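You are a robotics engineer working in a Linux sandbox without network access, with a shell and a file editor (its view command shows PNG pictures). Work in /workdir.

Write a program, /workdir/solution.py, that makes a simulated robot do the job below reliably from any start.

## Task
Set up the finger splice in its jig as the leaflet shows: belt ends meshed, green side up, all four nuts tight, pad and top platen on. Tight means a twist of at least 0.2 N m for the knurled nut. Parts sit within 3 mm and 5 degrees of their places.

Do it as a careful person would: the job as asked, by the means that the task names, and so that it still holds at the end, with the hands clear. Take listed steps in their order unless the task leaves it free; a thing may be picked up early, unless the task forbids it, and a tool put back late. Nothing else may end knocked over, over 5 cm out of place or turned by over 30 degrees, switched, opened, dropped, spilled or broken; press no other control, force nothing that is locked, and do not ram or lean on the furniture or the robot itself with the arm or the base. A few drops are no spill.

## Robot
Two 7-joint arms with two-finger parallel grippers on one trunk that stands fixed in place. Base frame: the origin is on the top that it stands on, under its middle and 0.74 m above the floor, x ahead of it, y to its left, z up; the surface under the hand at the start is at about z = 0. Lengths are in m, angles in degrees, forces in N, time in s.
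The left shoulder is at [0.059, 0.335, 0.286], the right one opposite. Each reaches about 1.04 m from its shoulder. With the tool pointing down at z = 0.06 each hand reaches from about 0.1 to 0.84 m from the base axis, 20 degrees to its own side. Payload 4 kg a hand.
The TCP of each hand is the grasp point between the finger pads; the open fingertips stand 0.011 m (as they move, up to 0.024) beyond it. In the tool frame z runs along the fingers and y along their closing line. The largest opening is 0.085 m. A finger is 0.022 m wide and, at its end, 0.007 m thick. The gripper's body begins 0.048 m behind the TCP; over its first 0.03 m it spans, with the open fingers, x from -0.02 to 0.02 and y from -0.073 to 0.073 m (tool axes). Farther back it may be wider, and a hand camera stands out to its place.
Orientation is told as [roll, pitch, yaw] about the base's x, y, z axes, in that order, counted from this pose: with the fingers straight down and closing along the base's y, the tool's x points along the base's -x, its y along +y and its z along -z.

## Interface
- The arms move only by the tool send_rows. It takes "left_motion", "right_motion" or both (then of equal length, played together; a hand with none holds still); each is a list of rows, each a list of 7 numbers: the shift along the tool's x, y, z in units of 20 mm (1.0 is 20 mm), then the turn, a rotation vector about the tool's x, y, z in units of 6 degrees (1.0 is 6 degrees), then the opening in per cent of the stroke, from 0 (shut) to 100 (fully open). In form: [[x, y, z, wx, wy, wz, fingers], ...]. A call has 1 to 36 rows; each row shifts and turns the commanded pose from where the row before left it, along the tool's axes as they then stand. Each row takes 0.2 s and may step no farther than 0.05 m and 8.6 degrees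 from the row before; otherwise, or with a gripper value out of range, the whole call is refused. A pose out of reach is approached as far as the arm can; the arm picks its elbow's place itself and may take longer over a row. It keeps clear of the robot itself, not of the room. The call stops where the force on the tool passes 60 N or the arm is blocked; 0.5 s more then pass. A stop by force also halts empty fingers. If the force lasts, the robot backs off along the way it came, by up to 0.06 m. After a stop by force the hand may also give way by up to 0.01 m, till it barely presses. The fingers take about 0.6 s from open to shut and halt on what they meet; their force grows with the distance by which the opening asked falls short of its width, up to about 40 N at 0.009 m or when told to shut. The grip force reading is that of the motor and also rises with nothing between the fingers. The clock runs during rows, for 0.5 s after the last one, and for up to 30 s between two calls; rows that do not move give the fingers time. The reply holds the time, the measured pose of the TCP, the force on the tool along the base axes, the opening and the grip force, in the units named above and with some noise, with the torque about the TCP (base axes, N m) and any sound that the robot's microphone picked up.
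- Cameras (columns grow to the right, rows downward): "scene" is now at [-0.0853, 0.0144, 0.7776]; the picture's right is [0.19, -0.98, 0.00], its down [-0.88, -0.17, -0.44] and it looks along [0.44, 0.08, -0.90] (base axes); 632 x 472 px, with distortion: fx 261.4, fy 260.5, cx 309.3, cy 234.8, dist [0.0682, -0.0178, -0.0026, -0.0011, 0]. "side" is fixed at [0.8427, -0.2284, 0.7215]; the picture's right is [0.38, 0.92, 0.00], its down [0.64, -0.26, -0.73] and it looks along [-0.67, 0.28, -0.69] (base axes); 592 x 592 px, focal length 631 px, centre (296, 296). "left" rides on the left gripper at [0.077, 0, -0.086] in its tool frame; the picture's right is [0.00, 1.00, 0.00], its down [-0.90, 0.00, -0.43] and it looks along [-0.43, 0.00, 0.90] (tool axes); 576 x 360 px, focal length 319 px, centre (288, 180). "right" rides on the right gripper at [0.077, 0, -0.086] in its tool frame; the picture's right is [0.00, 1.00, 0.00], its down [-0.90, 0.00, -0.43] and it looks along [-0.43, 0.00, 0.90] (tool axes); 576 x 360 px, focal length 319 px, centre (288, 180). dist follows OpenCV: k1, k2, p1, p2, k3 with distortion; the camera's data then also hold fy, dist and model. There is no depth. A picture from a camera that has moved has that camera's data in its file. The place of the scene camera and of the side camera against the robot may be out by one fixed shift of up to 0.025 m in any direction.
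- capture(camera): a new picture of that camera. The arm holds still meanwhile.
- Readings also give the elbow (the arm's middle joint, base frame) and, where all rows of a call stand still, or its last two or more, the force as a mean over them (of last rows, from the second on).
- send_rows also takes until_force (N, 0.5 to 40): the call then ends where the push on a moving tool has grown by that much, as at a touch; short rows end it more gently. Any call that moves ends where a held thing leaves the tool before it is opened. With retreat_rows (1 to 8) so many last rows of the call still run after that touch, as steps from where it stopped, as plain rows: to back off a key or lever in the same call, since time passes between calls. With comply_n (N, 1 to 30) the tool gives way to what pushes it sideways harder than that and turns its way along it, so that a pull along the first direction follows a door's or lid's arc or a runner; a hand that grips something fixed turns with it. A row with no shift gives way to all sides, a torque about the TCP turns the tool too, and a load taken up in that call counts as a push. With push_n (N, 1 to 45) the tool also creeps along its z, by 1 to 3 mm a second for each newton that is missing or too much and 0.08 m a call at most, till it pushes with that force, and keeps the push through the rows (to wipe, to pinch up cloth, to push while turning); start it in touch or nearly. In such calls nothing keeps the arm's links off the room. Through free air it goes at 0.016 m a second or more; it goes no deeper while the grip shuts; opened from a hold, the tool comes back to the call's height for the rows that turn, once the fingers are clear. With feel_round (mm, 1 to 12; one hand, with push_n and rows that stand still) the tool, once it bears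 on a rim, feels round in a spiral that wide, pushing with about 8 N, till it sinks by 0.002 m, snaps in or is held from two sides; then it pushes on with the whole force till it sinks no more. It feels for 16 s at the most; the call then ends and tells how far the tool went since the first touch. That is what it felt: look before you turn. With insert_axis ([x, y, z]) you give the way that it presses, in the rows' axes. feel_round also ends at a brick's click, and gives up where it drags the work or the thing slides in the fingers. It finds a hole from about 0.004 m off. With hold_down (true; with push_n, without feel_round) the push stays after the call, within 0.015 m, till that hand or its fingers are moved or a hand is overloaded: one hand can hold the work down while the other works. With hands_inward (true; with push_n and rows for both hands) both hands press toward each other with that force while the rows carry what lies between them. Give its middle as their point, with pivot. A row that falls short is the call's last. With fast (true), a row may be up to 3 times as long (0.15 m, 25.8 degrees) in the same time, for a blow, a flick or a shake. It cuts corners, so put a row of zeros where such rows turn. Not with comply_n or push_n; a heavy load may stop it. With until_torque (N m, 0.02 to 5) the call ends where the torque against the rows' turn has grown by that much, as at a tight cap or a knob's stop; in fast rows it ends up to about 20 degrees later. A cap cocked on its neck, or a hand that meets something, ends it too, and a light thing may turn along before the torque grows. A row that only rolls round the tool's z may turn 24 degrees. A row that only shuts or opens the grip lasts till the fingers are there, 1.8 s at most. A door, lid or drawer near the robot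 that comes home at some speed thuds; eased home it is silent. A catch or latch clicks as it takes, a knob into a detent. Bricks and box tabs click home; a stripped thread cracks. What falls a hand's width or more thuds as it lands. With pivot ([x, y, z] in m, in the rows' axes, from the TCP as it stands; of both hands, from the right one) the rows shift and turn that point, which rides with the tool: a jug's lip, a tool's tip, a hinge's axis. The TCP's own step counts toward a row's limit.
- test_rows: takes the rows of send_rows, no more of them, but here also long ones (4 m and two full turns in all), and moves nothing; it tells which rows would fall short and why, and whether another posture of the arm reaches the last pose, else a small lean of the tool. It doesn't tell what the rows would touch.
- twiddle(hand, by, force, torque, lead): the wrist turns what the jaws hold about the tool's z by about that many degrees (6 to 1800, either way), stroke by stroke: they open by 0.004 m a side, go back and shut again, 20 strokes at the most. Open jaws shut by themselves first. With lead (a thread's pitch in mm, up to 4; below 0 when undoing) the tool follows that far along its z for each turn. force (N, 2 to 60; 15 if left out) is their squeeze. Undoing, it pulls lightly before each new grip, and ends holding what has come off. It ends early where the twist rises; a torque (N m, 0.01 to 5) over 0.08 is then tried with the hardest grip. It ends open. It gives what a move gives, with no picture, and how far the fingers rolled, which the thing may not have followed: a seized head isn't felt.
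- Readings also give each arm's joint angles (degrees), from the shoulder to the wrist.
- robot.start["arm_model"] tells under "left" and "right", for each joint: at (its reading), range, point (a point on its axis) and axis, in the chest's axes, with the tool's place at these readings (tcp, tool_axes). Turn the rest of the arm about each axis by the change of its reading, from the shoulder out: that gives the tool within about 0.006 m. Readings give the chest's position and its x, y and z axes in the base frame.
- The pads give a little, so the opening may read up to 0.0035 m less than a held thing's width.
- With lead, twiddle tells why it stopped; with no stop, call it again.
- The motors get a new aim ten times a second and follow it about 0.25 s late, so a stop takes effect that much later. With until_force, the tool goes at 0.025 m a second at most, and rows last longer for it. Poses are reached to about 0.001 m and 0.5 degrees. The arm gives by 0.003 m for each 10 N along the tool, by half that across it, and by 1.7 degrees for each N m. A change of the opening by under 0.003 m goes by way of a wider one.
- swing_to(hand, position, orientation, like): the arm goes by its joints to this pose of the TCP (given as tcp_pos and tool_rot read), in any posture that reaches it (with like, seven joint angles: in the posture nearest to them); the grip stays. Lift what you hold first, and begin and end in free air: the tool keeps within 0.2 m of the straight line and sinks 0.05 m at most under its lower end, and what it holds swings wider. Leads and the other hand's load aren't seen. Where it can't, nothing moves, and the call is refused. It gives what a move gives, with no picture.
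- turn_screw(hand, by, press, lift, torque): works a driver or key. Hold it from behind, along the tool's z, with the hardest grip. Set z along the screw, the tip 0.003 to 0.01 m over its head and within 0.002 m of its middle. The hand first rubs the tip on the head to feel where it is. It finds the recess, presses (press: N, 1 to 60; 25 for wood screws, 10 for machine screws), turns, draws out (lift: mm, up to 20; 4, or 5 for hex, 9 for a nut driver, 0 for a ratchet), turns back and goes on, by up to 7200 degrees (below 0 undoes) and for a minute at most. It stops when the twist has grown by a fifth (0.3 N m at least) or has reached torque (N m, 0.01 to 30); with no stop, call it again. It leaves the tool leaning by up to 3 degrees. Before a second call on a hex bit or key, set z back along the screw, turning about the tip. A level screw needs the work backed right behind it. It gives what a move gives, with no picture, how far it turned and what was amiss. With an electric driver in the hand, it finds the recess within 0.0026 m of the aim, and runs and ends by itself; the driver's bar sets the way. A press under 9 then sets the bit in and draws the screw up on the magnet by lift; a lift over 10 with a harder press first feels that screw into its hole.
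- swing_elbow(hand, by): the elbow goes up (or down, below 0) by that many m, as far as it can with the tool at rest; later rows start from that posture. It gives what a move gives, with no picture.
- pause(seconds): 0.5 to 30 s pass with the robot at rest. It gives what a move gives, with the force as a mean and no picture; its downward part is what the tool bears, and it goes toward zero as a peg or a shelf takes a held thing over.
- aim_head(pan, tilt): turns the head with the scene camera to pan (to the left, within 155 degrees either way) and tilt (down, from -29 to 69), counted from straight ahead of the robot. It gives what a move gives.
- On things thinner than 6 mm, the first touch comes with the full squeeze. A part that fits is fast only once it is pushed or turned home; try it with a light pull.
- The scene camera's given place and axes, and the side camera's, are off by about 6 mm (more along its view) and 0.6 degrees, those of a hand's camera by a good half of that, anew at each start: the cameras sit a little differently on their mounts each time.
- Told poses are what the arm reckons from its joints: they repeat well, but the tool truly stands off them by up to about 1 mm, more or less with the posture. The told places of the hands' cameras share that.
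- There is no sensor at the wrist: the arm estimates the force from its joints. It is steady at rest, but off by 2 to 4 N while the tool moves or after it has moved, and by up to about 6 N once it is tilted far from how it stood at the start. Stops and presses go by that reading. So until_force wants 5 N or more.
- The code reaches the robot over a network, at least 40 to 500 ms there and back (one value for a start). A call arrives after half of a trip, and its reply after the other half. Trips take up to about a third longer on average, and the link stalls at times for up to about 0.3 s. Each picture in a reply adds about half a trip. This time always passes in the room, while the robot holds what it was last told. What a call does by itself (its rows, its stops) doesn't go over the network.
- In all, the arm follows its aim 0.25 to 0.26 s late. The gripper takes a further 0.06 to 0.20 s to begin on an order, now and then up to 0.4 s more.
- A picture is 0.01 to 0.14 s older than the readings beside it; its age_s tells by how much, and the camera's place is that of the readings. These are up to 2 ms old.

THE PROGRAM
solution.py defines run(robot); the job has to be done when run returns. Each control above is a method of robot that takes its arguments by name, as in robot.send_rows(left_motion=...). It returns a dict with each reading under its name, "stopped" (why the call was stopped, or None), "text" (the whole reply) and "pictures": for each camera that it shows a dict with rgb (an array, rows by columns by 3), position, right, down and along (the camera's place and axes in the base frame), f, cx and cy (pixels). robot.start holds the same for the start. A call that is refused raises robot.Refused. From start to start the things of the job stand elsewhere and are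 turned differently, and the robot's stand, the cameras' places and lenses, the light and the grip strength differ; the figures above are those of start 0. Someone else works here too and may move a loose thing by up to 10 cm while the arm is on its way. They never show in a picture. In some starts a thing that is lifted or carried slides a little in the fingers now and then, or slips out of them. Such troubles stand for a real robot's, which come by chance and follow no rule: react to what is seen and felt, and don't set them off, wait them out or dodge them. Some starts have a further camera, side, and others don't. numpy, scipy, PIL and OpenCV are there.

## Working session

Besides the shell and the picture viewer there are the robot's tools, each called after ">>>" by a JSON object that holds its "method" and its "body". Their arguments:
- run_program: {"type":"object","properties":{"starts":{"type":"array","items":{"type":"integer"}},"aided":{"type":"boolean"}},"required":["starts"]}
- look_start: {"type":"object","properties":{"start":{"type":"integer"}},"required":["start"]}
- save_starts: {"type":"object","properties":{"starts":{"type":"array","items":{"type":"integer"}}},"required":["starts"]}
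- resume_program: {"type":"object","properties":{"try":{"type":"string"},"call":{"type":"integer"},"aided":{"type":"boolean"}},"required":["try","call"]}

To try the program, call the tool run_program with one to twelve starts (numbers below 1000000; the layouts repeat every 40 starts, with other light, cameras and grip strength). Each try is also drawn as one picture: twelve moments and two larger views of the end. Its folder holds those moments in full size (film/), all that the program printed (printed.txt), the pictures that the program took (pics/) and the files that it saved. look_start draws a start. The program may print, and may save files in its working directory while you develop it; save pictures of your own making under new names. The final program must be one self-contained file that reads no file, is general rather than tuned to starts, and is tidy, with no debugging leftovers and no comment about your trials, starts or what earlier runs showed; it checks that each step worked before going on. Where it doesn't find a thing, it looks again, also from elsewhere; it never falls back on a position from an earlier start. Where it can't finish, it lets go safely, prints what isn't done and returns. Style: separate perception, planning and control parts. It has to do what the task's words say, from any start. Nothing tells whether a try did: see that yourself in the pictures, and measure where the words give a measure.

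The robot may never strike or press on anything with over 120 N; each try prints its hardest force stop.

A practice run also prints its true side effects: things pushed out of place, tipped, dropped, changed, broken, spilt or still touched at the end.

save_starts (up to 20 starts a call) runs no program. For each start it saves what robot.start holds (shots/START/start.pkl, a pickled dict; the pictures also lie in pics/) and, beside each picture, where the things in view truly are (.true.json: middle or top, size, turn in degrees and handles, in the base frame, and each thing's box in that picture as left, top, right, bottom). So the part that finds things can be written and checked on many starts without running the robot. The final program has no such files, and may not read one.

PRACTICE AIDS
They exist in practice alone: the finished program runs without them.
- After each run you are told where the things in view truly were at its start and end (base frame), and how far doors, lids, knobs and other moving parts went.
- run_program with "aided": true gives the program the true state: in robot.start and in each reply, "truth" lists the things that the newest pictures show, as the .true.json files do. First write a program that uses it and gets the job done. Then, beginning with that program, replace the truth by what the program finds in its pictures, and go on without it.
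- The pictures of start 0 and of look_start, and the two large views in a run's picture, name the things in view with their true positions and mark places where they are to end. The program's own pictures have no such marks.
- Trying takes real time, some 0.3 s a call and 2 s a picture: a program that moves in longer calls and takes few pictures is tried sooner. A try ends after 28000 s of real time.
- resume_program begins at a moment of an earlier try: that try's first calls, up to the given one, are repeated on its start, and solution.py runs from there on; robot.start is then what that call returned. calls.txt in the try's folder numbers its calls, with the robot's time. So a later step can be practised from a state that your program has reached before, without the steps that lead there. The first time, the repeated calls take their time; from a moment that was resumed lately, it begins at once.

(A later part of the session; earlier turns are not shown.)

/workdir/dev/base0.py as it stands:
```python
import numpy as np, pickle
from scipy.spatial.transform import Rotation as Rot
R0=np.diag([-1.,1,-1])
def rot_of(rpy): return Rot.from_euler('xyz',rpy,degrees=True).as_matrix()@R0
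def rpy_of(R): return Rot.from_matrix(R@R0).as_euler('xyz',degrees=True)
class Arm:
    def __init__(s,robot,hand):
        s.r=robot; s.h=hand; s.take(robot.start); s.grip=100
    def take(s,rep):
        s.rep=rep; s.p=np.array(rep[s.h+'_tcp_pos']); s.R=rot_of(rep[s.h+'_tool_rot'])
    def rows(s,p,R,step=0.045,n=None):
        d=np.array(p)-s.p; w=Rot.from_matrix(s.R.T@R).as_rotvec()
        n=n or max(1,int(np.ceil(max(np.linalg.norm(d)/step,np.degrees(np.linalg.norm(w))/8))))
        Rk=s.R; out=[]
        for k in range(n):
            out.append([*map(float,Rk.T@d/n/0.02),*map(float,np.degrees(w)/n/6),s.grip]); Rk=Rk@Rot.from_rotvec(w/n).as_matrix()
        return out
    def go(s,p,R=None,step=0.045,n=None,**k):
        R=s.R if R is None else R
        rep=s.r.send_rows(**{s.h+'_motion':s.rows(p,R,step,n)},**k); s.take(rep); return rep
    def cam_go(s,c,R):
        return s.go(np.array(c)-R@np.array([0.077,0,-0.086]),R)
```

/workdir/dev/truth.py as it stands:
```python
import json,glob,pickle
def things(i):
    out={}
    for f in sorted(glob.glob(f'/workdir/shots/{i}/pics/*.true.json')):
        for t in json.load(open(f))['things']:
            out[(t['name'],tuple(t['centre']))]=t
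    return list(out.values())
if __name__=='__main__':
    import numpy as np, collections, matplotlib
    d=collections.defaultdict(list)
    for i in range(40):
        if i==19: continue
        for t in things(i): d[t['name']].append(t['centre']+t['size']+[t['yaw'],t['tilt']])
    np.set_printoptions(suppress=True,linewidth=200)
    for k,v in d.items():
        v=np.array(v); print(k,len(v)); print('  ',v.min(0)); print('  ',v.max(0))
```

View /workdir/dev/a.png

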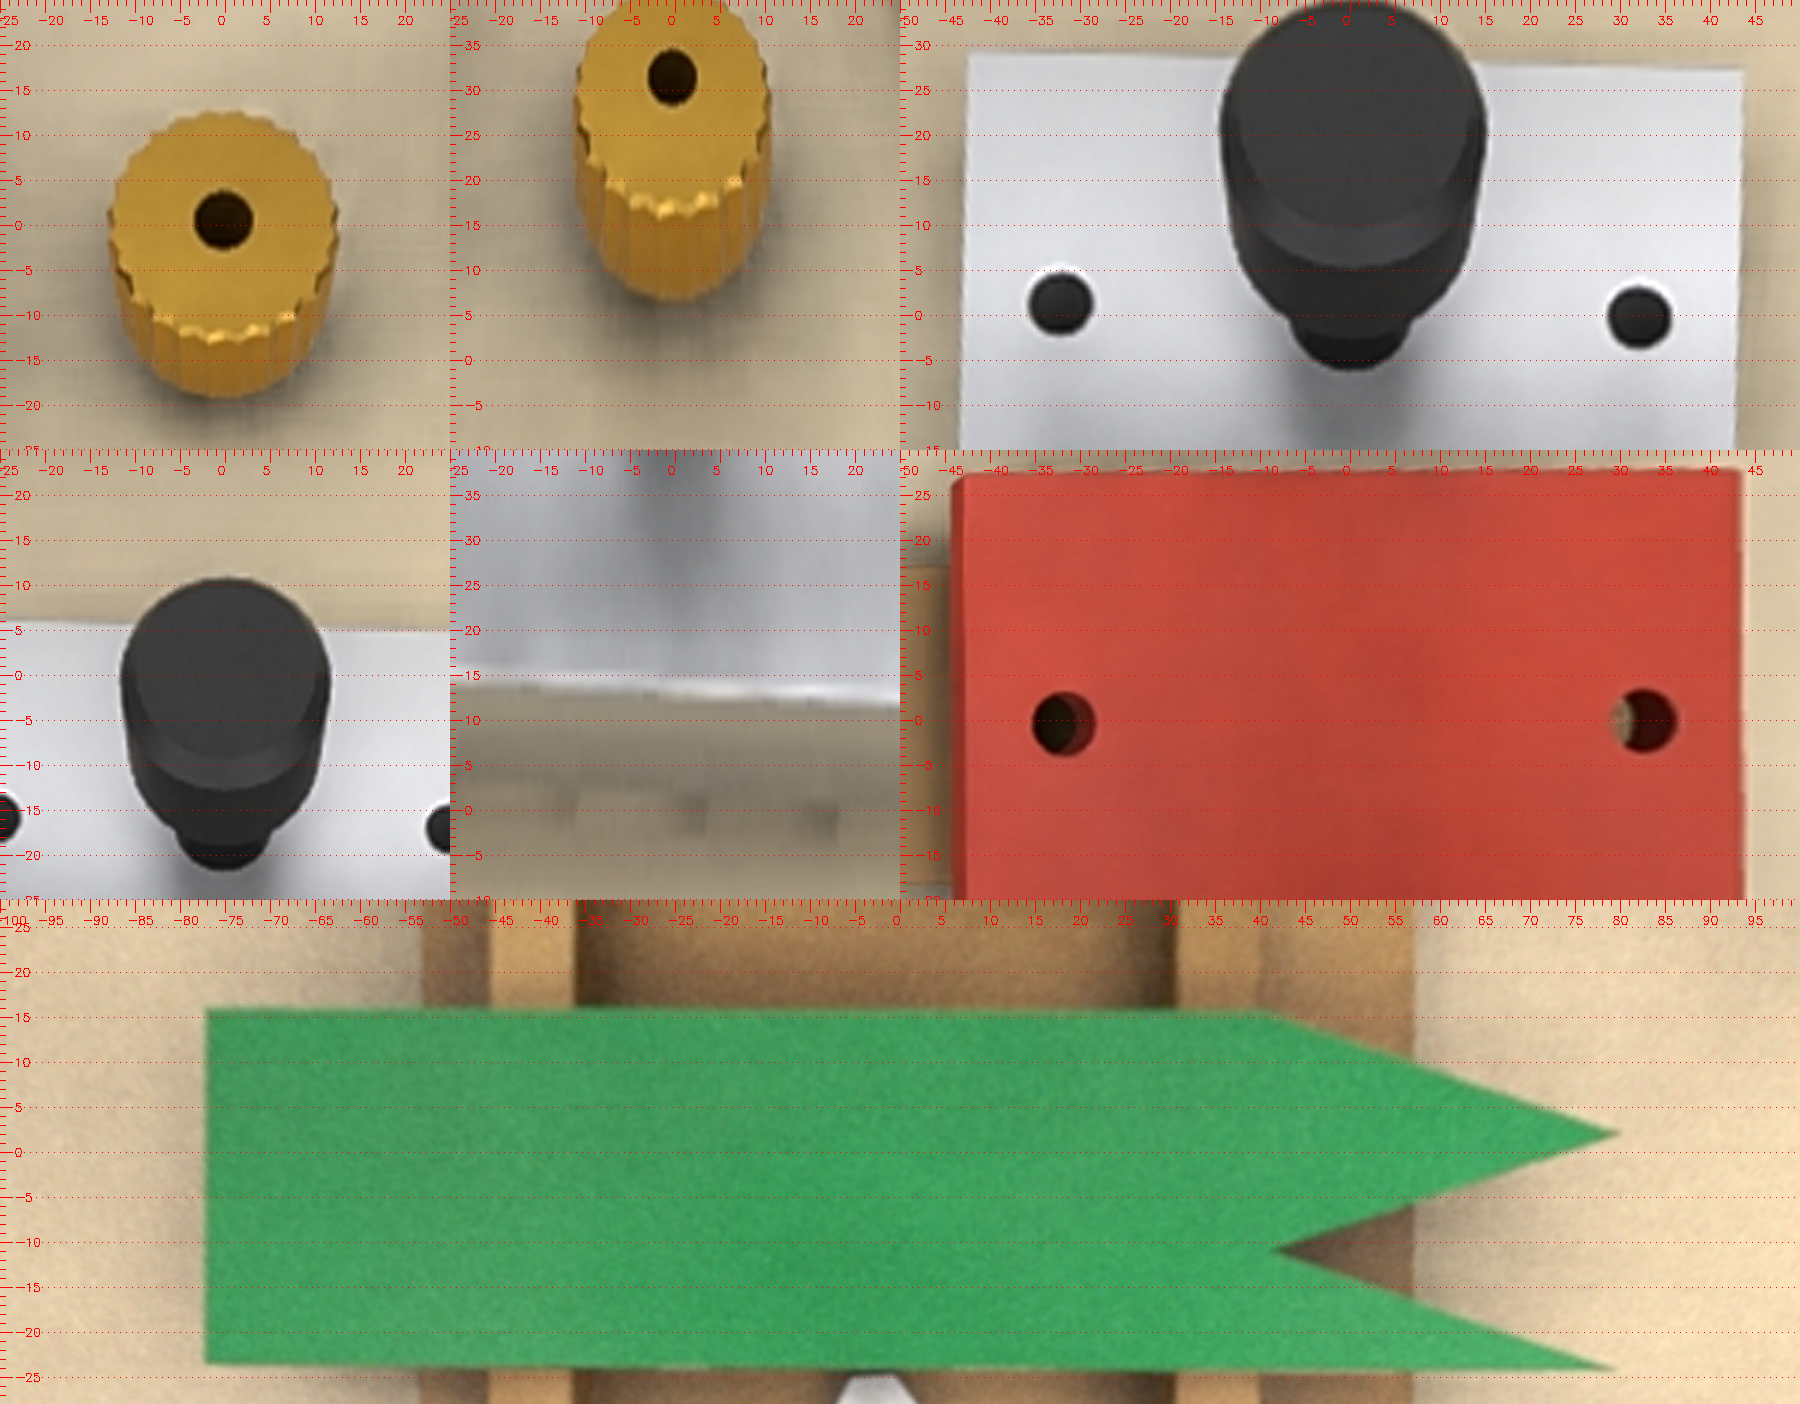

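```bash
cd /workdir; cat > dev/kin0.py <<'E'
import sys; sys.path.insert(0,'dev')
from base0 import *
from truth import things
np.set_printoptions(precision=3,suppress=True,linewidth=200)
class Chain:
    def __init__(s,st,h):
        m=st['arm_model'][h]; c=np.array(st['chest position'])
        s.q0=np.radians(m['at']); s.pt=np.array(m['point'])+c; s.ax=np.array(m['axis']); s.ax/=np.linalg.norm(s.ax,axis=1)[:,None]
        s.tcp=np.array(m['tcp'])+c; s.R=np.array(m['tool_axes']).T
    def fk(s,q):
        R=np.eye(3); t=np.zeros(3); pts=[];axs=[]
        for i in range(7):
            p=R@s.pt[i]+t; a=R@s.ax[i]; pts.append(p); axs.append(a)
            Q=Rot.from_rotvec(a*(q[i]-s.q0[i])).as_matrix(); R=Q@R; t=Q@(t-p)+p
        p=R@s.tcp+t; pts=np.array(pts); axs=np.array(axs)
        return p,R@s.R,np.vstack([np.cross(axs,p-pts).T,axs.T]),pts
    def follow(s,q,p,R,n=20):
        p0,R0_,_,_=s.fk(q); w=Rot.from_matrix(R@R0_.T).as_rotvec()
        for k in range(1,n+1):
            pk=p0+(p-p0)*k/n; Rk=Rot.from_rotvec(w*k/n).as_matrix()@R0_
            for _ in range(2):
                a,b,J,_=s.fk(q); q=q+np.linalg.pinv(J)@np.r_[pk-a,Rot.from_matrix(Rk@b.T).as_rotvec()]
        return q
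if __name__=='__main__':
    st=pickle.load(open('shots/0/start.pkl','rb')); C=Chain(st,'right')
    P=pickle.load(open('runs/006_start0/pics.pkl','rb'))
    for a,b in zip(P[:14],P[1:15]):
        p,R,_,_=C.fk(np.radians(b['q']))
        print((p-b['tcp'])*1000,np.degrees(C.follow(np.radians(a['q']),np.array(b['tcp']),rot_of(b['rot'])))-b['q'])
    for h in ('left','right'):
        p,R,J,pts=Chain(st,h).fk(np.zeros(7)); print(h,p,R,pts,J[3:].T,sep='\n')
    for i in range(40):
        if i==19: continue
        for t in things(i):
            if t['name'] in('leaflet','green belting coil'): continue
            c=np.array(t['centre'][:2]); d=[np.linalg.norm(c-[.06,y]) for y in (.33,-.33)]
            if not any(.27<x<.70 for x in d) or np.linalg.norm(c)<.14 or min(d)<.17: print(i,t['name'],c,t['yaw'],np.array(d))
E
python3 dev/kin0.py
```

```text
[0.005 0.334 0.631] [ 0.051  0.041  0.098  0.077  0.047 -0.109 -0.015]
[0.581 0.468 0.33 ] [-0.014  0.04  -0.038  0.04  -0.024  0.04   0.005]
[-0.13   0.063  0.038] [-0.134  0.031 -0.093 -0.029 -0.018  0.032  0.062]
[ 0.424 -0.622  0.15 ] [ 0.163  0.006  0.068  0.03  -0.038 -0.11  -0.105]
[-0.378 -0.266  0.314] [ 0.041  0.036  0.045  0.029  0.007 -0.149 -0.005]
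[ 0.597 -0.496  0.253] [ 0.016  0.038 -0.094 -0.01  -0.027 -0.024 -0.109]
[ 0.267 -0.021  0.039] [-0.084  0.004 -0.117 -0.022  0.065  0.041 -0.138]
[-0.404 -0.585  0.103] [-0.26   0.049 -0.419 -0.095  0.589 -0.034 -0.618]
[ 0.048 -0.039  0.39 ] [-0.391  0.101 -0.473 -0.015  0.421 -0.02  -0.446]
[0.503 0.078 0.258] [ 0.769 -0.139  1.023  0.045 -1.14  -0.214  1.027]
[ 0.486 -0.107  0.083] [-0.245  0.102 -0.43   0.069  0.469  0.047 -0.363]
[-0.21   0.099  0.339] [-0.167  0.143 -0.217  0.018  0.315  0.074 -0.451]
[0.001 0.65  0.318] [ 0.227 -0.309  0.592  0.087 -0.412 -0.462  0.377]
[-0.483  0.417  0.059] [-0.211  0.16  -0.256 -0.012  0.211  0.252 -0.198]
left
[0.06  0.329 1.331]
[[-1.  0.  0.]
 [-0. -1.  0.]
 [ 0.  0.  1.]]
[[0.06  0.33  0.158]
 [0.06  0.335 0.286]
 [0.06  0.342 0.496]
 [0.06  0.335 0.707]
 [0.06  0.329 0.915]
 [0.06  0.329 1.021]
 [0.06  0.329 1.189]]
[[ 0.  0. -1.]
 [-0.  1.  0.]
 [-0. -0.  1.]
 [-0.  1.  0.]
 [-0. -0.  1.]
 [-0.  1. -0.]
 [ 0.  0.  1.]]
right
[ 0.06  -0.329  1.331]
[[-1. -0.  0.]
 [ 0. -1.  0.]
 [ 0.  0.  1.]]
[[ 0.06  -0.33   0.158]
 [ 0.06  -0.335  0.286]
 [ 0.06  -0.342  0.496]
 [ 0.06  -0.335  0.707]
 [ 0.06  -0.329  0.915]
 [ 0.06  -0.329  1.021]
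 [ 0.06  -0.329  1.189]]
[[ 0.  0.  1.]
 [-0.  1.  0.]
 [ 0.  0. -1.]
 [ 0.  1.  0.]
 [ 0. -0. -1.]
 [ 0.  1. -0.]
 [-0. -0. -1.]]
0 lower platen [0.129 0.029] 143.0 [0.309 0.366]
0 fingered belt end [0.218 0.27 ] -90.0 [0.169 0.62 ]
1 lower platen [ 0.181 -0.332] -27.0 [0.673 0.121]
2 clamp bar [0.167 0.422] 6.0 [0.141 0.76 ]
2 clamp bar [ 0.242 -0.435] 20.0 [0.786 0.21 ]
3 lower platen [0.047 0.111] 47.0 [0.219 0.441]
3 fingered belt end [0.168 0.37 ] -90.0 [0.115 0.708]
3 fingered belt end [0.242 0.37 ] -90.0 [0.186 0.723]
3 top platen [ 0.085 -0.09 ] 2.0 [0.421 0.241]
4 fingered belt end [0.268 0.37 ] -90.0 [0.212 0.73 ]
4 knurled nut [ 0.091 -0.177] 39.0 [0.508 0.156]
5 fingered belt end [0.218 0.27 ] -90.0 [0.169 0.62 ]
5 top platen [ 0.206 -0.443] 112.0 [0.787 0.185]
5 knurled nut [0.218 0.418] 31.0 [0.181 0.765]
5 knurled nut [ 0.24  -0.362] -113.0 [0.715 0.183]
6 lower platen [ 0.182 -0.346] -70.0 [0.687 0.123]
6 clamp bar [0.164 0.283] -52.0 [0.114 0.622]
6 clamp bar [ 0.155 -0.216] 35.0 [0.554 0.148]
8 fingered belt end [0.268 0.42 ] -90.0 [0.227 0.778]
8 clamp bar [0.162 0.567] 35.0 [0.258 0.903]
8 knurled nut [ 0.112 -0.215] 36.0 [0.547 0.126]
9 knurled nut [ 0.121 -0.057] 123.0 [0.392 0.28 ]
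9 knurled nut [ 0.169 -0.382] -62.0 [0.72  0.121]
10 fingered belt end [0.268 0.42 ] -90.0 [0.227 0.778]
10 clamp bar [ 0.26  -0.387] 25.0 [0.744 0.208]
11 knurled nut [ 0.218 -0.5  ] -142.0 [0.845 0.232]
11 knurled nut [ 0.197 -0.326] -32.0 [0.67  0.137]
12 clamp bar [0.229 0.429] 88.0 [0.196 0.778]
13 top platen [ 0.143 -0.231] -11.0 [0.567 0.129]
14 fingered belt end [0.218 0.47 ] -90.0 [0.211 0.815]
14 knurled nut [ 0.04  -0.208] -33.0 [0.538 0.124]
15 lower platen [ 0.149 -0.22 ] 156.0 [0.557 0.141]
16 fingered belt end [0.268 0.42 ] -90.0 [0.227 0.778]
16 clamp bar [ 0.134 -0.239] 47.0 [0.574 0.117]
17 fingered belt end [0.168 0.27 ] -90.0 [0.124 0.61 ]
17 clamp bar [0.131 0.414] -89.0 [0.11  0.747]
17 clamp bar [ 0.064 -0.198] 101.0 [0.528 0.132]
17 knurled nut [0.092 0.048] -141.0 [0.284 0.379]
17 knurled nut [ 0.25 -0.41] 27.0 [0.764 0.206]
17 knurled nut [ 0.194 -0.421] -34.0 [0.763 0.162]
18 knurled nut [ 0.27  -0.423] -79.0 [0.782 0.23 ]
20 fingered belt end [0.168 0.22 ] -90.0 [0.154 0.561]
20 silicone pad [ 0.29 -0.38] -90.0 [0.746 0.235]
20 top platen [ 0.051 -0.181] -17.0 [0.511 0.149]
20 knurled nut [0.289 0.391] -57.0 [0.237 0.756]
21 clamp bar [ 0.191 -0.285] 142.0 [0.629 0.139]
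22 knurled nut [ 0.132 -0.244] 56.0 [0.578 0.112]
23 fingered belt end [0.168 0.22 ] -90.0 [0.154 0.561]
23 silicone pad [ 0.29 -0.38] -90.0 [0.746 0.235]
23 knurled nut [ 0.224 -0.491] 140.0 [0.837 0.23 ]
24 lower platen [ 0.193 -0.27 ] 67.0 [0.615 0.146]
24 clamp bar [ 0.218 -0.523] 141.0 [0.868 0.249]
24 knurled nut [0.088 0.047] -115.0 [0.284 0.378]
25 knurled nut [ 0.273 -0.455] -122.0 [0.813 0.247]
26 fingered belt end [0.268 0.37 ] -90.0 [0.212 0.73 ]
26 top platen [ 0.296 -0.446] 45.0 [0.811 0.263]
27 knurled nut [ 0.252 -0.42 ] 147.0 [0.774 0.212]
28 lower platen [ 0.122 -0.027] 105.0 [0.362 0.309]
28 fingered belt end [0.268 0.42 ] -90.0 [0.227 0.778]
28 clamp bar [ 0.154 -0.29 ] -9.0 [0.627 0.102]
28 knurled nut [0.127 0.242] 79.0 [0.111 0.576]
29 lower platen [ 0.298 -0.448] -72.0 [0.814 0.266]
29 top platen [ 0.146 -0.229] 57.0 [0.566 0.133]
30 top platen [ 0.193 -0.443] -126.0 [0.784 0.175]
30 knurled nut [0.323 0.35 ] -11.0 [0.264 0.729]
31 lower platen [ 0.202 -0.274] -168.0 [0.62  0.153]
31 fingered belt end [0.218 0.27 ] -90.0 [0.169 0.62 ]
31 knurled nut [ 0.057 -0.467] -14.0 [0.797 0.137]
32 clamp bar [ 0.211 -0.428] 173.0 [0.773 0.18 ]
32 knurled nut [0.206 0.417] 74.0 [0.17  0.761]
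33 fingered belt end [0.87  0.082] -180.0 [0.847 0.909]
33 fingered belt end [0.87  0.008] -180.0 [0.872 0.878]
33 knurled nut [ 0.753 -0.112] -20.0 [0.822 0.726]
34 clamp bar [0.311 0.351] -104.0 [0.252 0.726]
34 clamp bar [ 0.275 -0.36 ] 99.0 [0.723 0.217]
34 top platen [ 0.223 -0.465] -70.0 [0.812 0.212]
35 knurled nut [ 0.077 -0.166] -175.0 [0.496 0.165]
36 fingered belt end [0.268 0.42 ] -90.0 [0.227 0.778]
36 clamp bar [0.195 0.561] 124.0 [0.268 0.901]
36 top platen [ 0.185 -0.335] 68.0 [0.677 0.125]
36 knurled nut [0.205 0.428] -19.0 [0.175 0.772]
36 knurled nut [ 0.128 -0.207] -121.0 [0.541 0.141]
37 fingered belt end [0.87  0.082] 180.0 [0.847 0.909]
37 fingered belt end [0.87  0.008] 180.0 [0.872 0.878]
37 knurled nut [1.012 0.115] -113.0 [0.976 1.051]
37 knurled nut [ 0.12  -0.017] 56.0 [0.352 0.319]
38 knurled nut [0.201 0.423] 144.0 [0.169 0.766]
38 knurled nut [0.136 0.015] 148.0 [0.324 0.353]
39 clamp bar [0.19  0.414] 73.0 [0.155 0.755]
39 top platen [ 0.246 -0.429] -30.0 [0.781 0.211]
```

```bash
cd /workdir; cat > dev/base1.py <<'E'
import numpy as np, pickle, time
from scipy.spatial.transform import Rotation as Rot
np.set_printoptions(precision=2,suppress=True,linewidth=200)
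R0=np.diag([-1.,1,-1])
def rot_of(rpy): return Rot.from_euler('xyz',rpy,degrees=True).as_matrix()@R0
def rpy_of(R): return Rot.from_matrix(R@R0).as_euler('xyz',degrees=True)
PICS=[]
class Arm:
    def __init__(s,robot,hand):
        s.r=robot; s.h=hand; s.sync(robot.start); s.grip=100
    def sync(s,rep):
        s.rep=rep; s.p=np.array(rep[s.h+'_tcp_pos']); s.R=rot_of(rep[s.h+'_tool_rot'])
    def rows(s,p,R,step=0.045,n=None):
        d=np.array(p)-s.p; w=Rot.from_matrix(s.R.T@R).as_rotvec()
        n=n or max(1,int(np.ceil(max(np.linalg.norm(d)/step,np.degrees(np.linalg.norm(w))/8))))
        Rk=s.R; out=[]
        for k in range(n):
            out.append([*map(float,Rk.T@d/n/0.02),*map(float,np.degrees(w)/n/6),s.grip]); Rk=Rk@Rot.from_rotvec(w/n).as_matrix()
        return out
    def say(s,tag):
        r=s.rep; h=s.h
        print(tag,'t',r['t'],'p',np.array(r[h+'_tcp_pos'])*1000,'dp',(r[h+'_tcp_pos']-s.p)*1000,'dr',np.degrees(Rot.from_matrix(rot_of(r[h+'_tool_rot'])@s.R.T).as_rotvec()),'F',r[h+'_wrist_force'],'M',r[h+'_moment'],'w',r[h+'_width'],r[h+'_grip_force'],r['stopped'],[l for l in r['text'].split('\n') if not l.startswith(('left','right','chest','head','t:'))])
    def go(s,p,R=None,step=0.045,n=None,tag='go',hold=0,**k):
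        R=s.R if R is None else R
        s.rep=s.r.send_rows(**{s.h+'_motion':s.rows(p,R,step,n)+[[0]*6+[s.grip]]*hold},**k); s.p=np.array(p,float); s.R=R
        if tag: s.say(tag)
        if s.rep['stopped'] or 'push_n' in k: s.sync(s.rep)
        return s.rep
    def jaw(s,w):
        s.grip=float(np.clip(w/.085*100,0,100)); s.go(s.p,tag='jaw')
    def cap(s,tag=''):
        p=dict(s.r.capture(camera=s.h)['pictures'][s.h]); r=s.rep; h=s.h
        p.update(tcp=r[h+'_tcp_pos'],rot=r[h+'_tool_rot'],q=r[h+'_joint angles'],w=r[h+'_width'],tag=tag,hand=h); PICS.append(p); pickle.dump(PICS,open('pics.pkl','wb'))
E
cat dev/base1.py > solution.py; cat >> solution.py <<'E'
def tip(w): return 0.011+np.sqrt(.0571**2-(w/2-.0049)**2)-.043
def run(robot):
    L=Arm(robot,'left'); R=Arm(robot,'right')
    t0=time.time()
    rep=robot.swing_to(hand='left',position=[0.2,0.68,0.38],orientation=[0,0,0],like=[-68,10,0,85,0,85,110]); L.sync(rep); L.say('swing'); print(L.rep['left_joint angles'])
    R.go([0.3,-0.2,0.15]); R.go([0.16,-0.05+0.0,0.15]); R.go([0.3,-0.25,0.15]); R.go([0.3,-0.25,0.15]); R.go([0.301,-0.25,0.15]); R.go([0.302,-0.25,0.15]); R.go(R.p,hold=3)
    R.go([0.35,-0.45,0.15])
    for w in (.085,.056,.04,.026,.01):
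        R.go([0.35,-0.45,0.035],tag=''); R.jaw(w); R.go([0.35,-0.45,0.0],step=0.002,until_force=6,tag='touch'); R.go(R.p,hold=3,tag='rest'); print('   model tip',tip(w))
    R.go([0.35,-0.45,0.12])
    J=np.array([0.2696,-0.0197,0]); jy=0.33; Rz=lambda a:Rot.from_euler('z',a,degrees=True).as_matrix()
    def pick(c,yaw,w,zb,up=.07):
        Rg=rot_of([0,0,yaw]); R.go([*R.p[:2],0.13],tag=''); R.grip=min(100,(w+.016)/.00085); R.go([*c,0.13],Rg,tag=''); R.go([*c,0.08],tag=''); R.cap('hover')
        R.go([*c,zb+tip(w)],step=.01,until_force=10,tag='down'); R.cap('at'); R.jaw(0); R.go([*c,zb+tip(w)+up],step=.02); R.cap('held')
    def place(c,yaw,w,zb,ztop):
        c=J+Rz(jy)@np.array([*c,0]); c=c[:2]; Rg=rot_of([0,0,yaw+jy])
        R.go([*c,R.p[2]],Rg,step=.03,tag=''); R.go([*c,ztop+tip(w)+.004],step=.01); R.cap('above')
        R.go([*c,zb+tip(w)-.002],step=.002,until_force=10,tag='insert'); R.cap('in'); R.jaw(w+.008); R.go([*c,.11],step=.02); R.cap('done')
    pick([0.129,0.029],143-180,.056,.002); place([0,0],0,.056,.012,.051)
    pick([0.218,0.27-.022],-90,.04,.0147); place([0,.0385],-90,.04,.0207,.026)
    pick([0.292,0.27-.022],-90,.04,.0147); R.go([.27,0.1,R.p[2]],rot_of([0,0,-180])); place([0,-.0385],-270,.04,.0207,.026)
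    R.go([.27,-0.1,.13],rot_of([0,0,-150]))
    pick([0.123,-0.117],59-90,.02,.002); place([0,-.078],0,.02,.027,.043)
    pick([0.352,-0.251],0,.026,.005)
    c=(J+Rz(jy)@[.035,-.078,0])[:2]; R.go([*c,R.p[2]]); R.go([*c,.041+.005+tip(.026)+.003]); R.cap('above')
    R.go([*c,.035+.005+tip(.026)],step=.001,until_force=6,tag='nut touch'); R.cap('touch')
    print('real',time.time()-t0)
E
```

```text
(no output)
```

>>> {"method": "run_program", "body": {"starts": [0], "aided": true}}

```text
start 0: the program ran to its end; ended at 158 s after 114 calls; force stops 1, the hardest at 65 N; side effects: none; picture: runs/007_start0/film.png
truly, at the start (base frame, m): lower platen middle [0.129, 0.029, 0.005], turned 143.0 degrees; fingered belt end middle [0.218, 0.27, 0.017], turned -90.0 degrees; fingered belt end middle [0.292, 0.27, 0.017], turned -90.0 degrees; clamp bar middle [0.428, 0.304, 0.005], turned 67.0 degrees; clamp bar middle [0.123, -0.117, 0.005], turned 59.0 degrees; silicone pad middle [0.34, -0.33, 0.015], turned -90.0 degrees; top platen middle [0.384, -0.166, 0.019], turned 1.0 degrees; knurled nut middle [0.335, 0.396, 0.008], turned -53.0 degrees; knurled nut middle [0.388, 0.179, 0.008], turned 118.0 degrees; knurled nut middle [0.412, -0.067, 0.008], turned -42.0 degrees; knurled nut middle [0.352, -0.251, 0.008], turned 149.0 degrees; leaflet middle [0.557, -0.091, 0.133], turned -93.0 degrees; green belting coil middle [0.585, 0.5, 0.02], turned -60.0 degrees
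truly, at the end (base frame, m): lower platen middle [0.151, 0.056, 0.005], turned 143.0 degrees; fingered belt end middle [0.27, 0.041, 0.023], turned -90.0 degrees; fingered belt end middle [0.27, -0.081, 0.023], turned 90.0 degrees; clamp bar middle [0.428, 0.304, 0.005], turned 67.0 degrees; clamp bar middle [0.123, -0.117, 0.005], turned 59.0 degrees; silicone pad middle [0.34, -0.33, 0.015], turned -90.0 degrees; top platen middle [0.384, -0.166, 0.019], turned 1.0 degrees; knurled nut middle [0.335, 0.396, 0.008], turned -53.0 degrees; knurled nut middle [0.388, 0.179, 0.008], turned 118.0 degrees; knurled nut middle [0.412, -0.067, 0.008], turned -42.0 degrees; knurled nut middle [0.352, -0.251, 0.008], turned 149.0 degrees; leaflet middle [0.557, -0.091, 0.133], turned -93.0 degrees
69.7 -101.8  129.1] dp [-0.3 -1.8 -0.9] dr [ 0.86 -0.08 -0.1 ] F [-0.1, 0.0, 2.9] M [0.15, 0.18, 0.0] w 0.048 0.1 None ['stops so far: 1, the hardest at 65 N']
down t 130.5 p [ 123.7 -115.1   52.9] dp [ 0.7   1.9  26.03] dr [ 0.31 -0.07 -0.1 ] F [0.2, -0.2, 3.3] M [0.11, 0.22, 0.04] w 0.036 0.1 None ['stops so far: 1, the hardest at 65 N']
jaw t 131.8 p [ 123.7 -115.2   53. ] dp [ 0.7   1.8  26.13] dr [ 0.31 -0.07 -0.1 ] F [0.2, -0.2, 3.0] M [-0.04, 0.15, 0.12] w 0.0 32.2 None ['stops so far: 1, the hardest at 65 N']
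go t 133.2 p [ 123.2 -116.1  122.7] dp [ 0.2   0.9  25.83] dr [ 0.45 -0.03 -0.1 ] F [0.8, -0.5, 0.0] M [0.12, 0.18, -0.1] w 0.0 31.9 None ['stops so far: 1, the hardest at 65 N']
go t 136.3 p [270.9 -96.4  97.1] dp [ 0.85  1.3  25.23] dr [ 0.1   0.   -0.13] F [0.5, 0.4, 0.8] M [0.03, 0.16, 0.14] w 0.0 32.2 None ['stops so far: 1, the hardest at 65 N']
insert t 139.5 p [270.9 -96.2  77. ] dp [ 0.85  1.5  27.13] dr [ 0.2   0.   -0.13] F [3.1, 0.5, 1.4] M [-0.02, 0.51, 0.11] w 0.0 32.0 None ['stops so far: 1, the hardest at 65 N']
jaw t 140.8 p [271.1 -96.   75.7] dp [ 1.05  1.7  25.83] dr [ 0.2   0.   -0.13] F [2.8, 0.8, 2.5] M [0.08, 0.42, 0.14] w 0.0281 0.0 None ['stops so far: 1, the hardest at 65 N']
go t 142.2 p [270.7 -96.7 136.5] dp [ 0.65  1.   26.5 ] dr [ 0.5  -0.1  -0.13] F [1.7, -1.7, -1.0] M [0.28, 0.31, -0.16] w 0.0281 0.1 None ['stops so far: 1, the hardest at 65 N']
down t 149.8 p [ 353.  -249.6   55.3] dp [ 1.    1.4  25.78] dr [0.4 0.  0.2] F [1.5, 1.5, 1.4] M [-0.17, 0.25, 0.16] w 0.042 0.0 None ['stops so far: 1, the hardest at 65 N']
jaw t 151.2 p [ 352.9 -249.4   55.3] dp [ 0.9   1.6  25.78] dr [ 0.4 -0.  -0.1] F [2.0, 2.1, 1.3] M [-0.31, 0.36, 0.15] w 0.0 21.2 None ['stops so far: 1, the hardest at 65 N']
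go t 152.7 p [ 352.6 -250.3  125.6] dp [ 0.6   0.7  26.08] dr [ 0.4 -0.1 -0.2] F [-0.5, -0.6, 1.3] M [0.32, -0.13, -0.21] w 0.0 20.6 None ['stops so far: 1, the hardest at 65 N']
go t 154.3 p [306.1 -96.4 126.6] dp [ 1.05  1.1  27.08] dr [ 0.2 -0.1 -0.2] F [-0.5, 0.3, -0.2] M [0.09, -0.14, 0.03] w 0.0 21.0 None ['stops so far: 1, the hardest at 65 N']
go t 155.1 p [306.  -96.2 100.3] dp [ 0.95  1.3  26.78] dr [ 0.4 -0.  -0.1] F [-0.1, -0.7, 0.7] M [0.22, 0.02, 0.01] w 0.0 21.1 None ['stops so far: 1, the hardest at 65 N']
nut touch t 157.6 p [306.4 -96.1  91.3] dp [ 1.35  1.4  26.78] dr [ 0.4 -0.1 -0.1] F [0.7, -0.3, 1.2] M [0.28, 0.21, 0.09] w 0.0 21.2 None ['stops so far: 1, the hardest at 65 N']
real 188.94229412078857
```

```bash
cd /workdir; cut -c1-330 runs/007_start0/printed.txt | head -62
```

```text
swing t 12.0 p [200.  679.8 380.1] dp [0. 0. 0.] dr [0. 0. 0.] F [0.8, -0.7, 0.3] M [0.17, -0.04, 0.0] w 0.0852 0.0 None []
[-8.7, 28.4, 97.0, 85.5, -28.7, 97.2, -77.2]
go t 14.0 p [ 299.7 -200.4  150.3] dp [-0.3 -0.4  0.3] dr [-0.1  0.   0. ] F [0.9, 0.2, 1.0] M [0.26, 0.34, -0.03] w 0.0852 0.0 None []
go t 15.6 p [160.  -49.9 149.6] dp [ 0.   0.1 -0.4] dr [-0.2 -0.2 -0.1] F [0.9, -1.0, 1.2] M [0.34, 0.1, -0.04] w 0.0852 0.0 None []
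go t 17.4 p [ 299.8 -250.4  149.7] dp [-0.2 -0.4 -0.3] dr [0.3 0.1 0.1] F [-0.9, -0.4, 1.4] M [-0.03, -0.05, -0.06] w 0.0852 0.0 None []
go t 18.1 p [ 299.5 -249.9  149.8] dp [-0.5  0.1 -0.2] dr [0. 0. 0.] F [-0.3, -0.2, 0.8] M [0.04, 0.06, 0.0] w 0.0852 0.0 None []
go t 18.9 p [ 300.7 -249.6  150. ] dp [-0.3  0.4  0. ] dr [0. 0. 0.] F [-0.7, 0.2, 1.1] M [0.08, -0.05, 0.05] w 0.0852 0.0 None []
go t 19.7 p [ 301.7 -249.6  149.9] dp [-0.3  0.4 -0.1] dr [0. 0. 0.] F [-0.5, -0.1, 0.9] M [0.06, 0.01, -0.06] w 0.0852 0.0 None []
go t 21.1 p [ 301.7 -249.7  149.9] dp [-0.3  0.3 -0.1] dr [0. 0. 0.] F [-0.1, 0.0, 0.8] M [0.06, 0.02, -0.01] w 0.0852 0.1 None []
go t 23.5 p [ 350.6 -448.8  149.8] dp [ 0.6  1.2 -0.2] dr [0. 0. 0.] F [-0.4, -1.7, 2.9] M [0.32, -0.07, 0.01] w 0.0852 0.0 None []
jaw t 26.2 p [ 350.5 -450.7   34.9] dp [ 0.5 -0.7 -0.1] dr [0. 0. 0.] F [-0.9, -0.1, 2.1] M [0.12, -0.01, 0.1] w 0.0852 0.1 None []
touch t 29.9 p [ 349.8 -450.3   10.9] dp [-0.2 -0.3 10.9] dr [-0.1  0.   0. ] F [-0.3, -1.5, 1.3] M [0.31, 0.03, 0.13] w 0.0852 0.3 stopped in row 16 (right hand): the force on the tool changed by as much as was asked; the commanded pose now lies on the row's line, as far along as the tool got ["stopped in row 16 (right hand): t
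rest t 31.3 p [ 349.9 -450.5   10.9] dp [ 0.1 -0.2  0. ] dr [0. 0. 0.] F [-0.5, -1.5, 0.9] M [0.37, 0.01, 0.1] w 0.0852 0.0 None []
   model tip 0.010972665730671169
jaw t 34.1 p [ 349.9 -449.    34.5] dp [-0.1  1.  -0.5] dr [0.1 0.  0. ] F [1.6, -0.7, 1.5] M [0.23, 0.33, 0.03] w 0.0559 0.0 None []
touch t 36.7 p [ 349.9 -448.9   20. ] dp [-0.1  1.1 20. ] dr [0.1 0.  0. ] F [1.5, -0.4, 3.8] M [0.21, 0.24, 0.15] w 0.0564 0.0 stopped in row 10 (right hand): the force on the tool changed by as much as was asked; the commanded pose now lies on the row's line, as far along as the tool got ["stopped in row 10 (right hand): the f
rest t 38.1 p [ 350. -449.   20.] dp [ 0.1 -0.1  0. ] dr [0. 0. 0.] F [1.3, -0.5, 3.1] M [0.24, 0.23, 0.12] w 0.0559 0.1 None []
   model tip 0.020218770571510017
jaw t 40.1 p [ 350.2 -450.5   34.5] dp [ 0.2 -0.5 -0.5] dr [0. 0. 0.] F [0.7, 0.0, 1.5] M [0.09, 0.13, -0.02] w 0.0401 0.0 None []
touch t 42.5 p [ 350.7 -450.4   22.6] dp [ 0.7 -0.4 22.6] dr [0. 0. 0.] F [1.4, 0.1, 2.6] M [-0.02, 0.27, 0.11] w 0.0401 0.3 stopped in row 9 (right hand): the force on the tool changed by as much as was asked; the commanded pose now lies on the row's line, as far along as the tool got ["stopped in row 9 (right hand): the force 
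rest t 43.9 p [ 349.9 -450.7   22.4] dp [-0.8 -0.3 -0.2] dr [-0.1  0.   0. ] F [1.3, 0.0, 2.6] M [0.01, 0.14, 0.06] w 0.0401 0.0 None []
   model tip 0.023067231635519866
jaw t 45.7 p [ 349.2 -450.6   34.7] dp [-0.8 -0.6 -0.3] dr [-0.1 -0.1 -0. ] F [0.8, -0.8, 3.3] M [0.08, 0.14, -0.07] w 0.0259 0.0 None []
touch t 47.9 p [ 349.5 -449.7   24.1] dp [-0.5  0.3 24.1] dr [0. 0. 0.] F [0.7, -1.7, 3.0] M [0.37, 0.05, 0.17] w 0.0259 0.0 stopped in row 8 (right hand): the force on the tool changed by as much as was asked; the commanded pose now lies on the row's line, as far along as the tool got ["stopped in row 8 (right hand): the force 
rest t 49.4 p [ 349.4 -449.9   24.1] dp [-0.1 -0.2  0. ] dr [-0.1 -0.1 -0. ] F [0.5, -1.8, 2.6] M [0.33, 0.19, 0.12] w 0.0259 0.0 None []
   model tip 0.024522561866921783
jaw t 51.3 p [ 349.9 -450.7   34.5] dp [-0.1 -0.7 -0.5] dr [-0.1 -0.1 -0.1] F [0.3, -1.2, 0.5] M [0.3, 0.08, -0.01] w 0.0101 0.1 None []
touch t 53.4 p [ 350.  -450.3   24.4] dp [ 0.  -0.3 24.4] dr [-0.1 -0.1 -0.1] F [0.1, 0.5, 3.5] M [0.06, 0.03, 0.07] w 0.0101 0.0 stopped in row 7 (right hand): the force on the tool changed by as much as was asked; the commanded pose now lies on the row's line, as far along as the tool got ["stopped in row 7 (right hand): the f
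rest t 54.8 p [ 349.9 -450.4   24.4] dp [-0.1 -0.1  0. ] dr [0. 0. 0.] F [-0.2, 0.8, 2.9] M [0.04, -0.01, 0.1] w 0.0101 0.2 None []
   model tip 0.025099912434258603
go t 56.0 p [ 350.1 -450.   120.4] dp [0.1 0.  0.4] dr [-0.1 -0.1 -0. ] F [0.8, -1.7, 0.9] M [0.31, 0.01, -0.06] w 0.0101 0.1 None []
down t 64.7 p [128.   27.4  25.8] dp [-1.   -1.6   3.58] dr [0.18 0.24 0.4 ] F [-0.7, 0.1, 5.0] M [-0.02, 0.13, 0.11] w 0.072 0.8 None []
jaw t 66.7 p [128.   30.5  33.9] dp [-1.    1.5  11.68] dr [ 0.46 -0.22  0.1 ] F [-1.1, -1.8, 26.0] M [0.06, -0.16, -0.02] w 0.0 30.5 None []
go t 67.8 p [128.4  28.2  46.9] dp [ -0.6   -0.8  -45.32] dr [ 0.22 -0.04  0.1 ] F [1.3, -0.6, -0.4] M [0.05, 0.23, -0.08] w 0.0 31.9 stopped in row 3 (right hand): the held thing left the tool; the commanded pose is now the measured one ['stopped in row 3 (right hand): the held thing left the tool; the commanded pose is now the
go t 70.6 p [228.7  -8.   47.9] dp [-40.9   11.7  -27.32] dr [ 1.5   4.5  -0.79] F [0.0, -1.5, -0.8] M [0.31, 0.14, -0.04] w 0.0 32.4 stopped in row 3 (right hand): the force on the tool passed its limit at 65 N (the readings are from after the stop); the commanded pose is now the measured one ['stops so far: 1, the hardest at 6
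insert t 72.2 p [228.7  -7.8  48.1] dp [-40.9   11.9   17.88] dr [0.  0.1 0.2] F [0.6, -1.1, 1.2] M [0.26, 0.18, -0.06] w 0.0 32.1 stopped in row 4 (right hand): the force on the tool changed by as much as was asked; the commanded pose now lies on the row's line, as far along as the tool got ['stops so far: 1, the hardest at 65 
jaw t 73.7 p [228.7  -7.9  48.8] dp [ 0.  -0.1  0.7] dr [-0.  -0.2 -0.3] F [0.3, 0.2, 0.9] M [-0.02, 0.16, -0.06] w 0.0643 0.1 None ['stops so far: 1, the hardest at 65 N']
go t 75.8 p [269.6 -19.5 110.2] dp [0.  0.2 0.2] dr [-0.1  -0.2  -0.29] F [-0.7, -1.4, 1.4] M [0.27, -0.02, -0.13] w 0.0643 0.1 None ['stops so far: 1, the hardest at 65 N']
down t 83.5 p [218.5 248.6  37.2] dp [ 0.5   0.6  -0.57] dr [-0.2 -0.3 -0.1] F [1.2, -0.6, 3.5] M [0.17, 0.2, 0.06] w 0.0564 0.1 None ['stops so far: 1, the hardest at 65 N']
jaw t 84.8 p [218.5 248.7  37.6] dp [ 0.5   0.7  -0.17] dr [-0.1 -0.2 -0.1] F [0.4, -0.5, 3.4] M [0.14, 0.22, 0.04] w 0.0401 40.0 None ['stops so far: 1, the hardest at 65 N']
go t 86.2 p [218.4 248.8 107.3] dp [ 0.4   0.8  -0.47] dr [-0.2 -0.2 -0.1] F [-0.6, 0.1, 0.0] M [0.1, 0.07, -0.13] w 0.0401 39.7 None ['stops so far: 1, the hardest at 65 N']
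go t 90.3 p [269.1  18.7  52.7] dp [-0.28 -0.1  -0.37] dr [-0.2  -0.2  -0.43] F [-1.1, 0.3, 0.7] M [-0.09, 0.01, 0.12] w 0.0401 39.9 None ['stops so far: 1, the hardest at 65 N']
insert t 92.2 p [269.8  19.1  43.3] dp [0.42 0.3  1.53] dr [ 0.   -0.3  -0.43] F [2.7, -2.6, 3.9] M [0.41, 0.07, -0.03] w 0.0401 39.9 None ['stops so far: 1, the hardest at 65 N']
jaw t 93.4 p [269.4  19.   41.8] dp [0.02 0.2  0.03] dr [ 0.   -0.3  -0.43] F [0.6, -2.1, 0.4] M [0.47, 0.11, 0.06] w 0.048 0.1 None ['stops so far: 1, the hardest at 65 N']
go t 94.8 p [268.5  19.3 111. ] dp [-0.88  0.5   1.  ] dr [ 0.1  -0.4  -0.43] F [0.7, -0.8, 1.8] M [0.2, 0.18, -0.1] w 0.048 0.1 None ['stops so far: 1, the hardest at 65 N']
down t 100.9 p [293.  247.9  38.2] dp [ 1.   -0.1   0.43] dr [-0.  -0.2 -0.1] F [-0.4, 0.1, 1.8] M [0.03, 0.06, 0.15] w 0.0559 0.1 None ['stops so far: 1, the hardest at 65 N']
jaw t 102.5 p [292.9 248.1  38.4] dp [0.9  0.1  0.63] dr [-0.  -0.1 -0.1] F [-1.0, -0.7, 3.5] M [0.1, 0.03, 0.04] w 0.0401 39.9 None ['stops so far: 1, the hardest at 65 N']
go t 103.9 p [292.9 248.2 108.6] dp [0.9  0.2  0.83] dr [-0.  -0.1 -0.1] F [1.2, -0.6, 1.4] M [0.21, 0.18, 0.03] w 0.0401 39.5 None ['stops so far: 1, the hardest at 65 N']
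go t 107.1 p [269.5  99.8 107.8] dp [-0.5  -0.2   0.03] dr [-0.3 -0.4 -0.2] F [1.4, -1.8, 1.3] M [0.47, 0.34, -0.03] w 0.0401 39.0 None ['stops so far: 1, the hardest at 65 N']
go t 111.8 p [269.5 -58.6  53.8] dp [-0.32 -0.4   0.73] dr [-0.2  -0.1   0.07] F [-0.3, -2.2, 2.0] M [0.3, -0.11, 0.07] w 0.0401 39.3 None ['stops so far: 1, the hardest at 65 N']
insert t 114.1 p [269.6 -58.1  46.1] dp [-0.22  0.1   4.33] dr [-0.9  -0.   -0.03] F [-1.5, -1.9, 2.4] M [0.16, -0.11, 0.12] w 0.0401 39.5 stopped in row 6 (right hand): the force on the tool changed by as much as was asked; the commanded pose now lies on the row's line, as far along as the tool got ['stops so far: 1, the hardes
jaw t 115.5 p [269.6 -58.4  46.1] dp [ 0.  -0.3  0. ] dr [ 0.7 -0.4  0. ] F [-2.1, -0.3, 2.0] M [0.06, -0.28, -0.12] w 0.048 0.0 None ['stops so far: 1, the hardest at 65 N']
go t 116.8 p [269.8 -59.5 110.8] dp [-0.02 -1.3   0.8 ] dr [ 0.8 -0.5  0. ] F [0.3, 0.4, -0.6] M [-0.03, 0.16, -0.07] w 0.048 0.2 None ['stops so far: 1, the hardest at 65 N']
go t 120.6 p [ 269.7 -101.8  129.1] dp [-0.3 -1.8 -0.9] dr [ 0.86 -0.08 -0.1 ] F [-0.1, 0.0, 2.9] M [0.15, 0.18, 0.0] w 0.048 0.1 None ['stops so far: 1, the hardest at 65 N']
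down t 130.5 p [ 123.7 -115.1   52.9] dp [ 0.7   1.9  26.03] dr [ 0.31 -0.07 -0.1 ] F [0.2, -0.2, 3.3] M [0.11, 0.22, 0.04] w 0.036 0.1 None ['stops so far: 1, the hardest at 65 N']
jaw t 131.8 p [ 123.7 -115.2   53. ] dp [ 0.7   1.8  26.13] dr [ 0.31 -0.07 -0.1 ] F [0.2, -0.2, 3.0] M [-0.04, 0.15, 0.12] w 0.0 32.2 None ['stops so far: 1, the hardest at 65 N']
go t 133.2 p [ 123.2 -116.1  122.7] dp [ 0.2   0.9  25.83] dr [ 0.45 -0.03 -0.1 ] F [0.8, -0.5, 0.0] M [0.12, 0.18, -0.1] w 0.0 31.9 None ['stops so far: 1, the hardest at 65 N']
go t 136.3 p [270.9 -96.4  97.1] dp [ 0.85  1.3  25.23] dr [ 0.1   0.   -0.13] F [0.5, 0.4, 0.8] M [0.03, 0.16, 0.14] w 0.0 32.2 None ['stops so far: 1, the hardest at 65 N']
insert t 139.5 p [270.9 -96.2  77. ] dp [ 0.85  1.5  27.13] dr [ 0.2   0.   -0.13] F [3.1, 0.5, 1.4] M [-0.02, 0.51, 0.11] w 0.0 32.0 None ['stops so far: 1, the hardest at 65 N']
jaw t 140.8 p [271.1 -96.   75.7] dp [ 1.05  1.7  25.83] dr [ 0.2   0.   -0.13] F [2.8, 0.8, 2.5] M [0.08, 0.42, 0.14] w 0.0281 0.0 None ['stops so far: 1, the hardest at 65 N']
go t 142.2 p [270.7 -96.7 136.5] dp [ 0.65  1.   26.5 ] dr [ 0.5  -0.1  -0.13] F [1.7, -1.7, -1.0] M [0.28, 0.31, -0.16] w 0.0281 0.1 None ['stops so far: 1, the hardest at 65 N']
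down t 149.8 p [ 353.  -249.6   55.3] dp [ 1.    1.4  25.78] dr [0.4 0.  0.2] F [1.5, 1.5, 1.4] M [-0.17, 0.25, 0.16] w 0.042 0.0 None ['stops so far: 1, the hardest at 65 N']
```

```bash
cd /workdir; python3 - <<'E'
s=open('dev/base1.py').read()
s=s.replace("""        if tag: s.say(tag)
        if s.rep['stopped'] or 'push_n' in k: s.sync(s.rep)""","""        off=np.linalg.norm(s.rep[s.h+'_tcp_pos']-s.p)>.004
        if tag or off: s.say(tag)
        if s.rep['stopped'] or 'push_n' in k or off: s.sync(s.rep)""")
s=s.replace("r[h+'_grip_force'],r['stopped'],[l for l in r['text'].split('\\n') if not l.startswith(('left','right','chest','head','t:'))])","r[h+'_grip_force'],[l[:260] for l in r['text'].split('\\n') if not l.startswith(('left_','right_','chest','head','t:','stops so')) and 'joints allow' not in l])")
open('dev/base1.py','w').write(s)
E
cat dev/base1.py > solution.py; cat >> solution.py <<'E'
def tip(w): return 0.0107+np.sqrt(.0571**2-(w/2-.0049)**2)-.043
def run(robot):
    L=Arm(robot,'left'); R=Arm(robot,'right')
    t0=time.time()
    rep=robot.swing_to(hand='left',position=[0.2,0.68,0.38],orientation=[0,0,0],like=[-68,10,0,85,0,85,-112]); L.sync(rep); L.say('swing'); print(L.rep['left_joint angles'])
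    R.go([0.3,-0.1,0.2],tag='')
    J=np.array([0.2696,-0.0197,0]); jy=0.33; Rz=lambda a:Rot.from_euler('z',a,degrees=True).as_matrix()
    def pick(c,yaw,w,zb,up=.07):
        Rg=rot_of([0,0,yaw]); R.go([*R.p[:2],0.13],tag=''); R.grip=min(100,(w+.016)/.00085); R.go([*c,0.13],Rg,tag=''); R.go([*c,0.08],tag=''); R.cap('hover')
        R.go([*c,zb+tip(w)],step=.01,until_force=10,tag='down'); R.cap('at'); R.jaw(0); assert abs(R.rep['right_width']-w)<.004; R.go([*c,zb+tip(w)+up],step=.02,tag=''); R.cap('held')
    def place(c,yaw,w,zb,ztop):
        c=J+Rz(jy)@np.array([*c,0]); c=c[:2]; Rg=rot_of([0,0,yaw+jy])
        R.go([*c,R.p[2]],Rg,step=.03,tag=''); R.go([*c,ztop+tip(w)+.004],step=.01); R.cap('above')
        R.go([*c,zb+tip(w)-.002],step=.002,until_force=10,tag='insert'); R.cap('in'); R.jaw(w+.008); R.go([*c,.11],step=.02,tag=''); R.cap('done')
    pick([0.129,0.029],-127,.056,.002); place([0,0],0,.056,.012,.051)
    pick([0.218,0.27-.022],-90,.04,.0147); place([0,.0385],-90,.04,.0207,.026)
    pick([0.292,0.27-.022],-90,.04,.0147); R.go([.27,0.1,R.p[2]],rot_of([0,0,-180]),tag=''); place([0,-.0385],-270,.04,.0207,.026)
    R.go([.3,-0.05,.13],rot_of([0,0,-150]),tag='');R.go([.35,-0.1,.13],rot_of([0,0,-60]),tag='')
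    R.go([.35,0.2,.13],tag='')
    pick([0.428,0.304],67-90,.02,.002); R.go([.3,.2,R.p[2]],tag=''); place([0,-.078],0,.02,.027,.043)
    pick([0.352,-0.251],0,.026,.005)
    c=(J+Rz(jy)@[.035,-.078,0])[:2]; R.go([*c,R.p[2]]); R.go([*c,.041+.005+tip(.026)+.003]); R.cap('above')
    R.go([*c,.035+.005+tip(.026)],step=.001,until_force=6,tag='nut touch'); R.cap('touch')
    for k in range(3):
        rep=robot.twiddle(hand='right',by=1080,force=15,torque=0.3,lead=1.0); R.sync(rep); R.say('twiddle'); print(rep['text'][-400:],rep['right_joint angles'],rep['right_tool_rot'],[t for t in rep['truth'] if 'nut' in t['name']]); R.grip=rep['right_width']/.00085; R.cap('tw')
    R.go(R.p+[0,0,.06]); R.cap('end')
    print('real',time.time()-t0)
E
```

```text
(no output)
```

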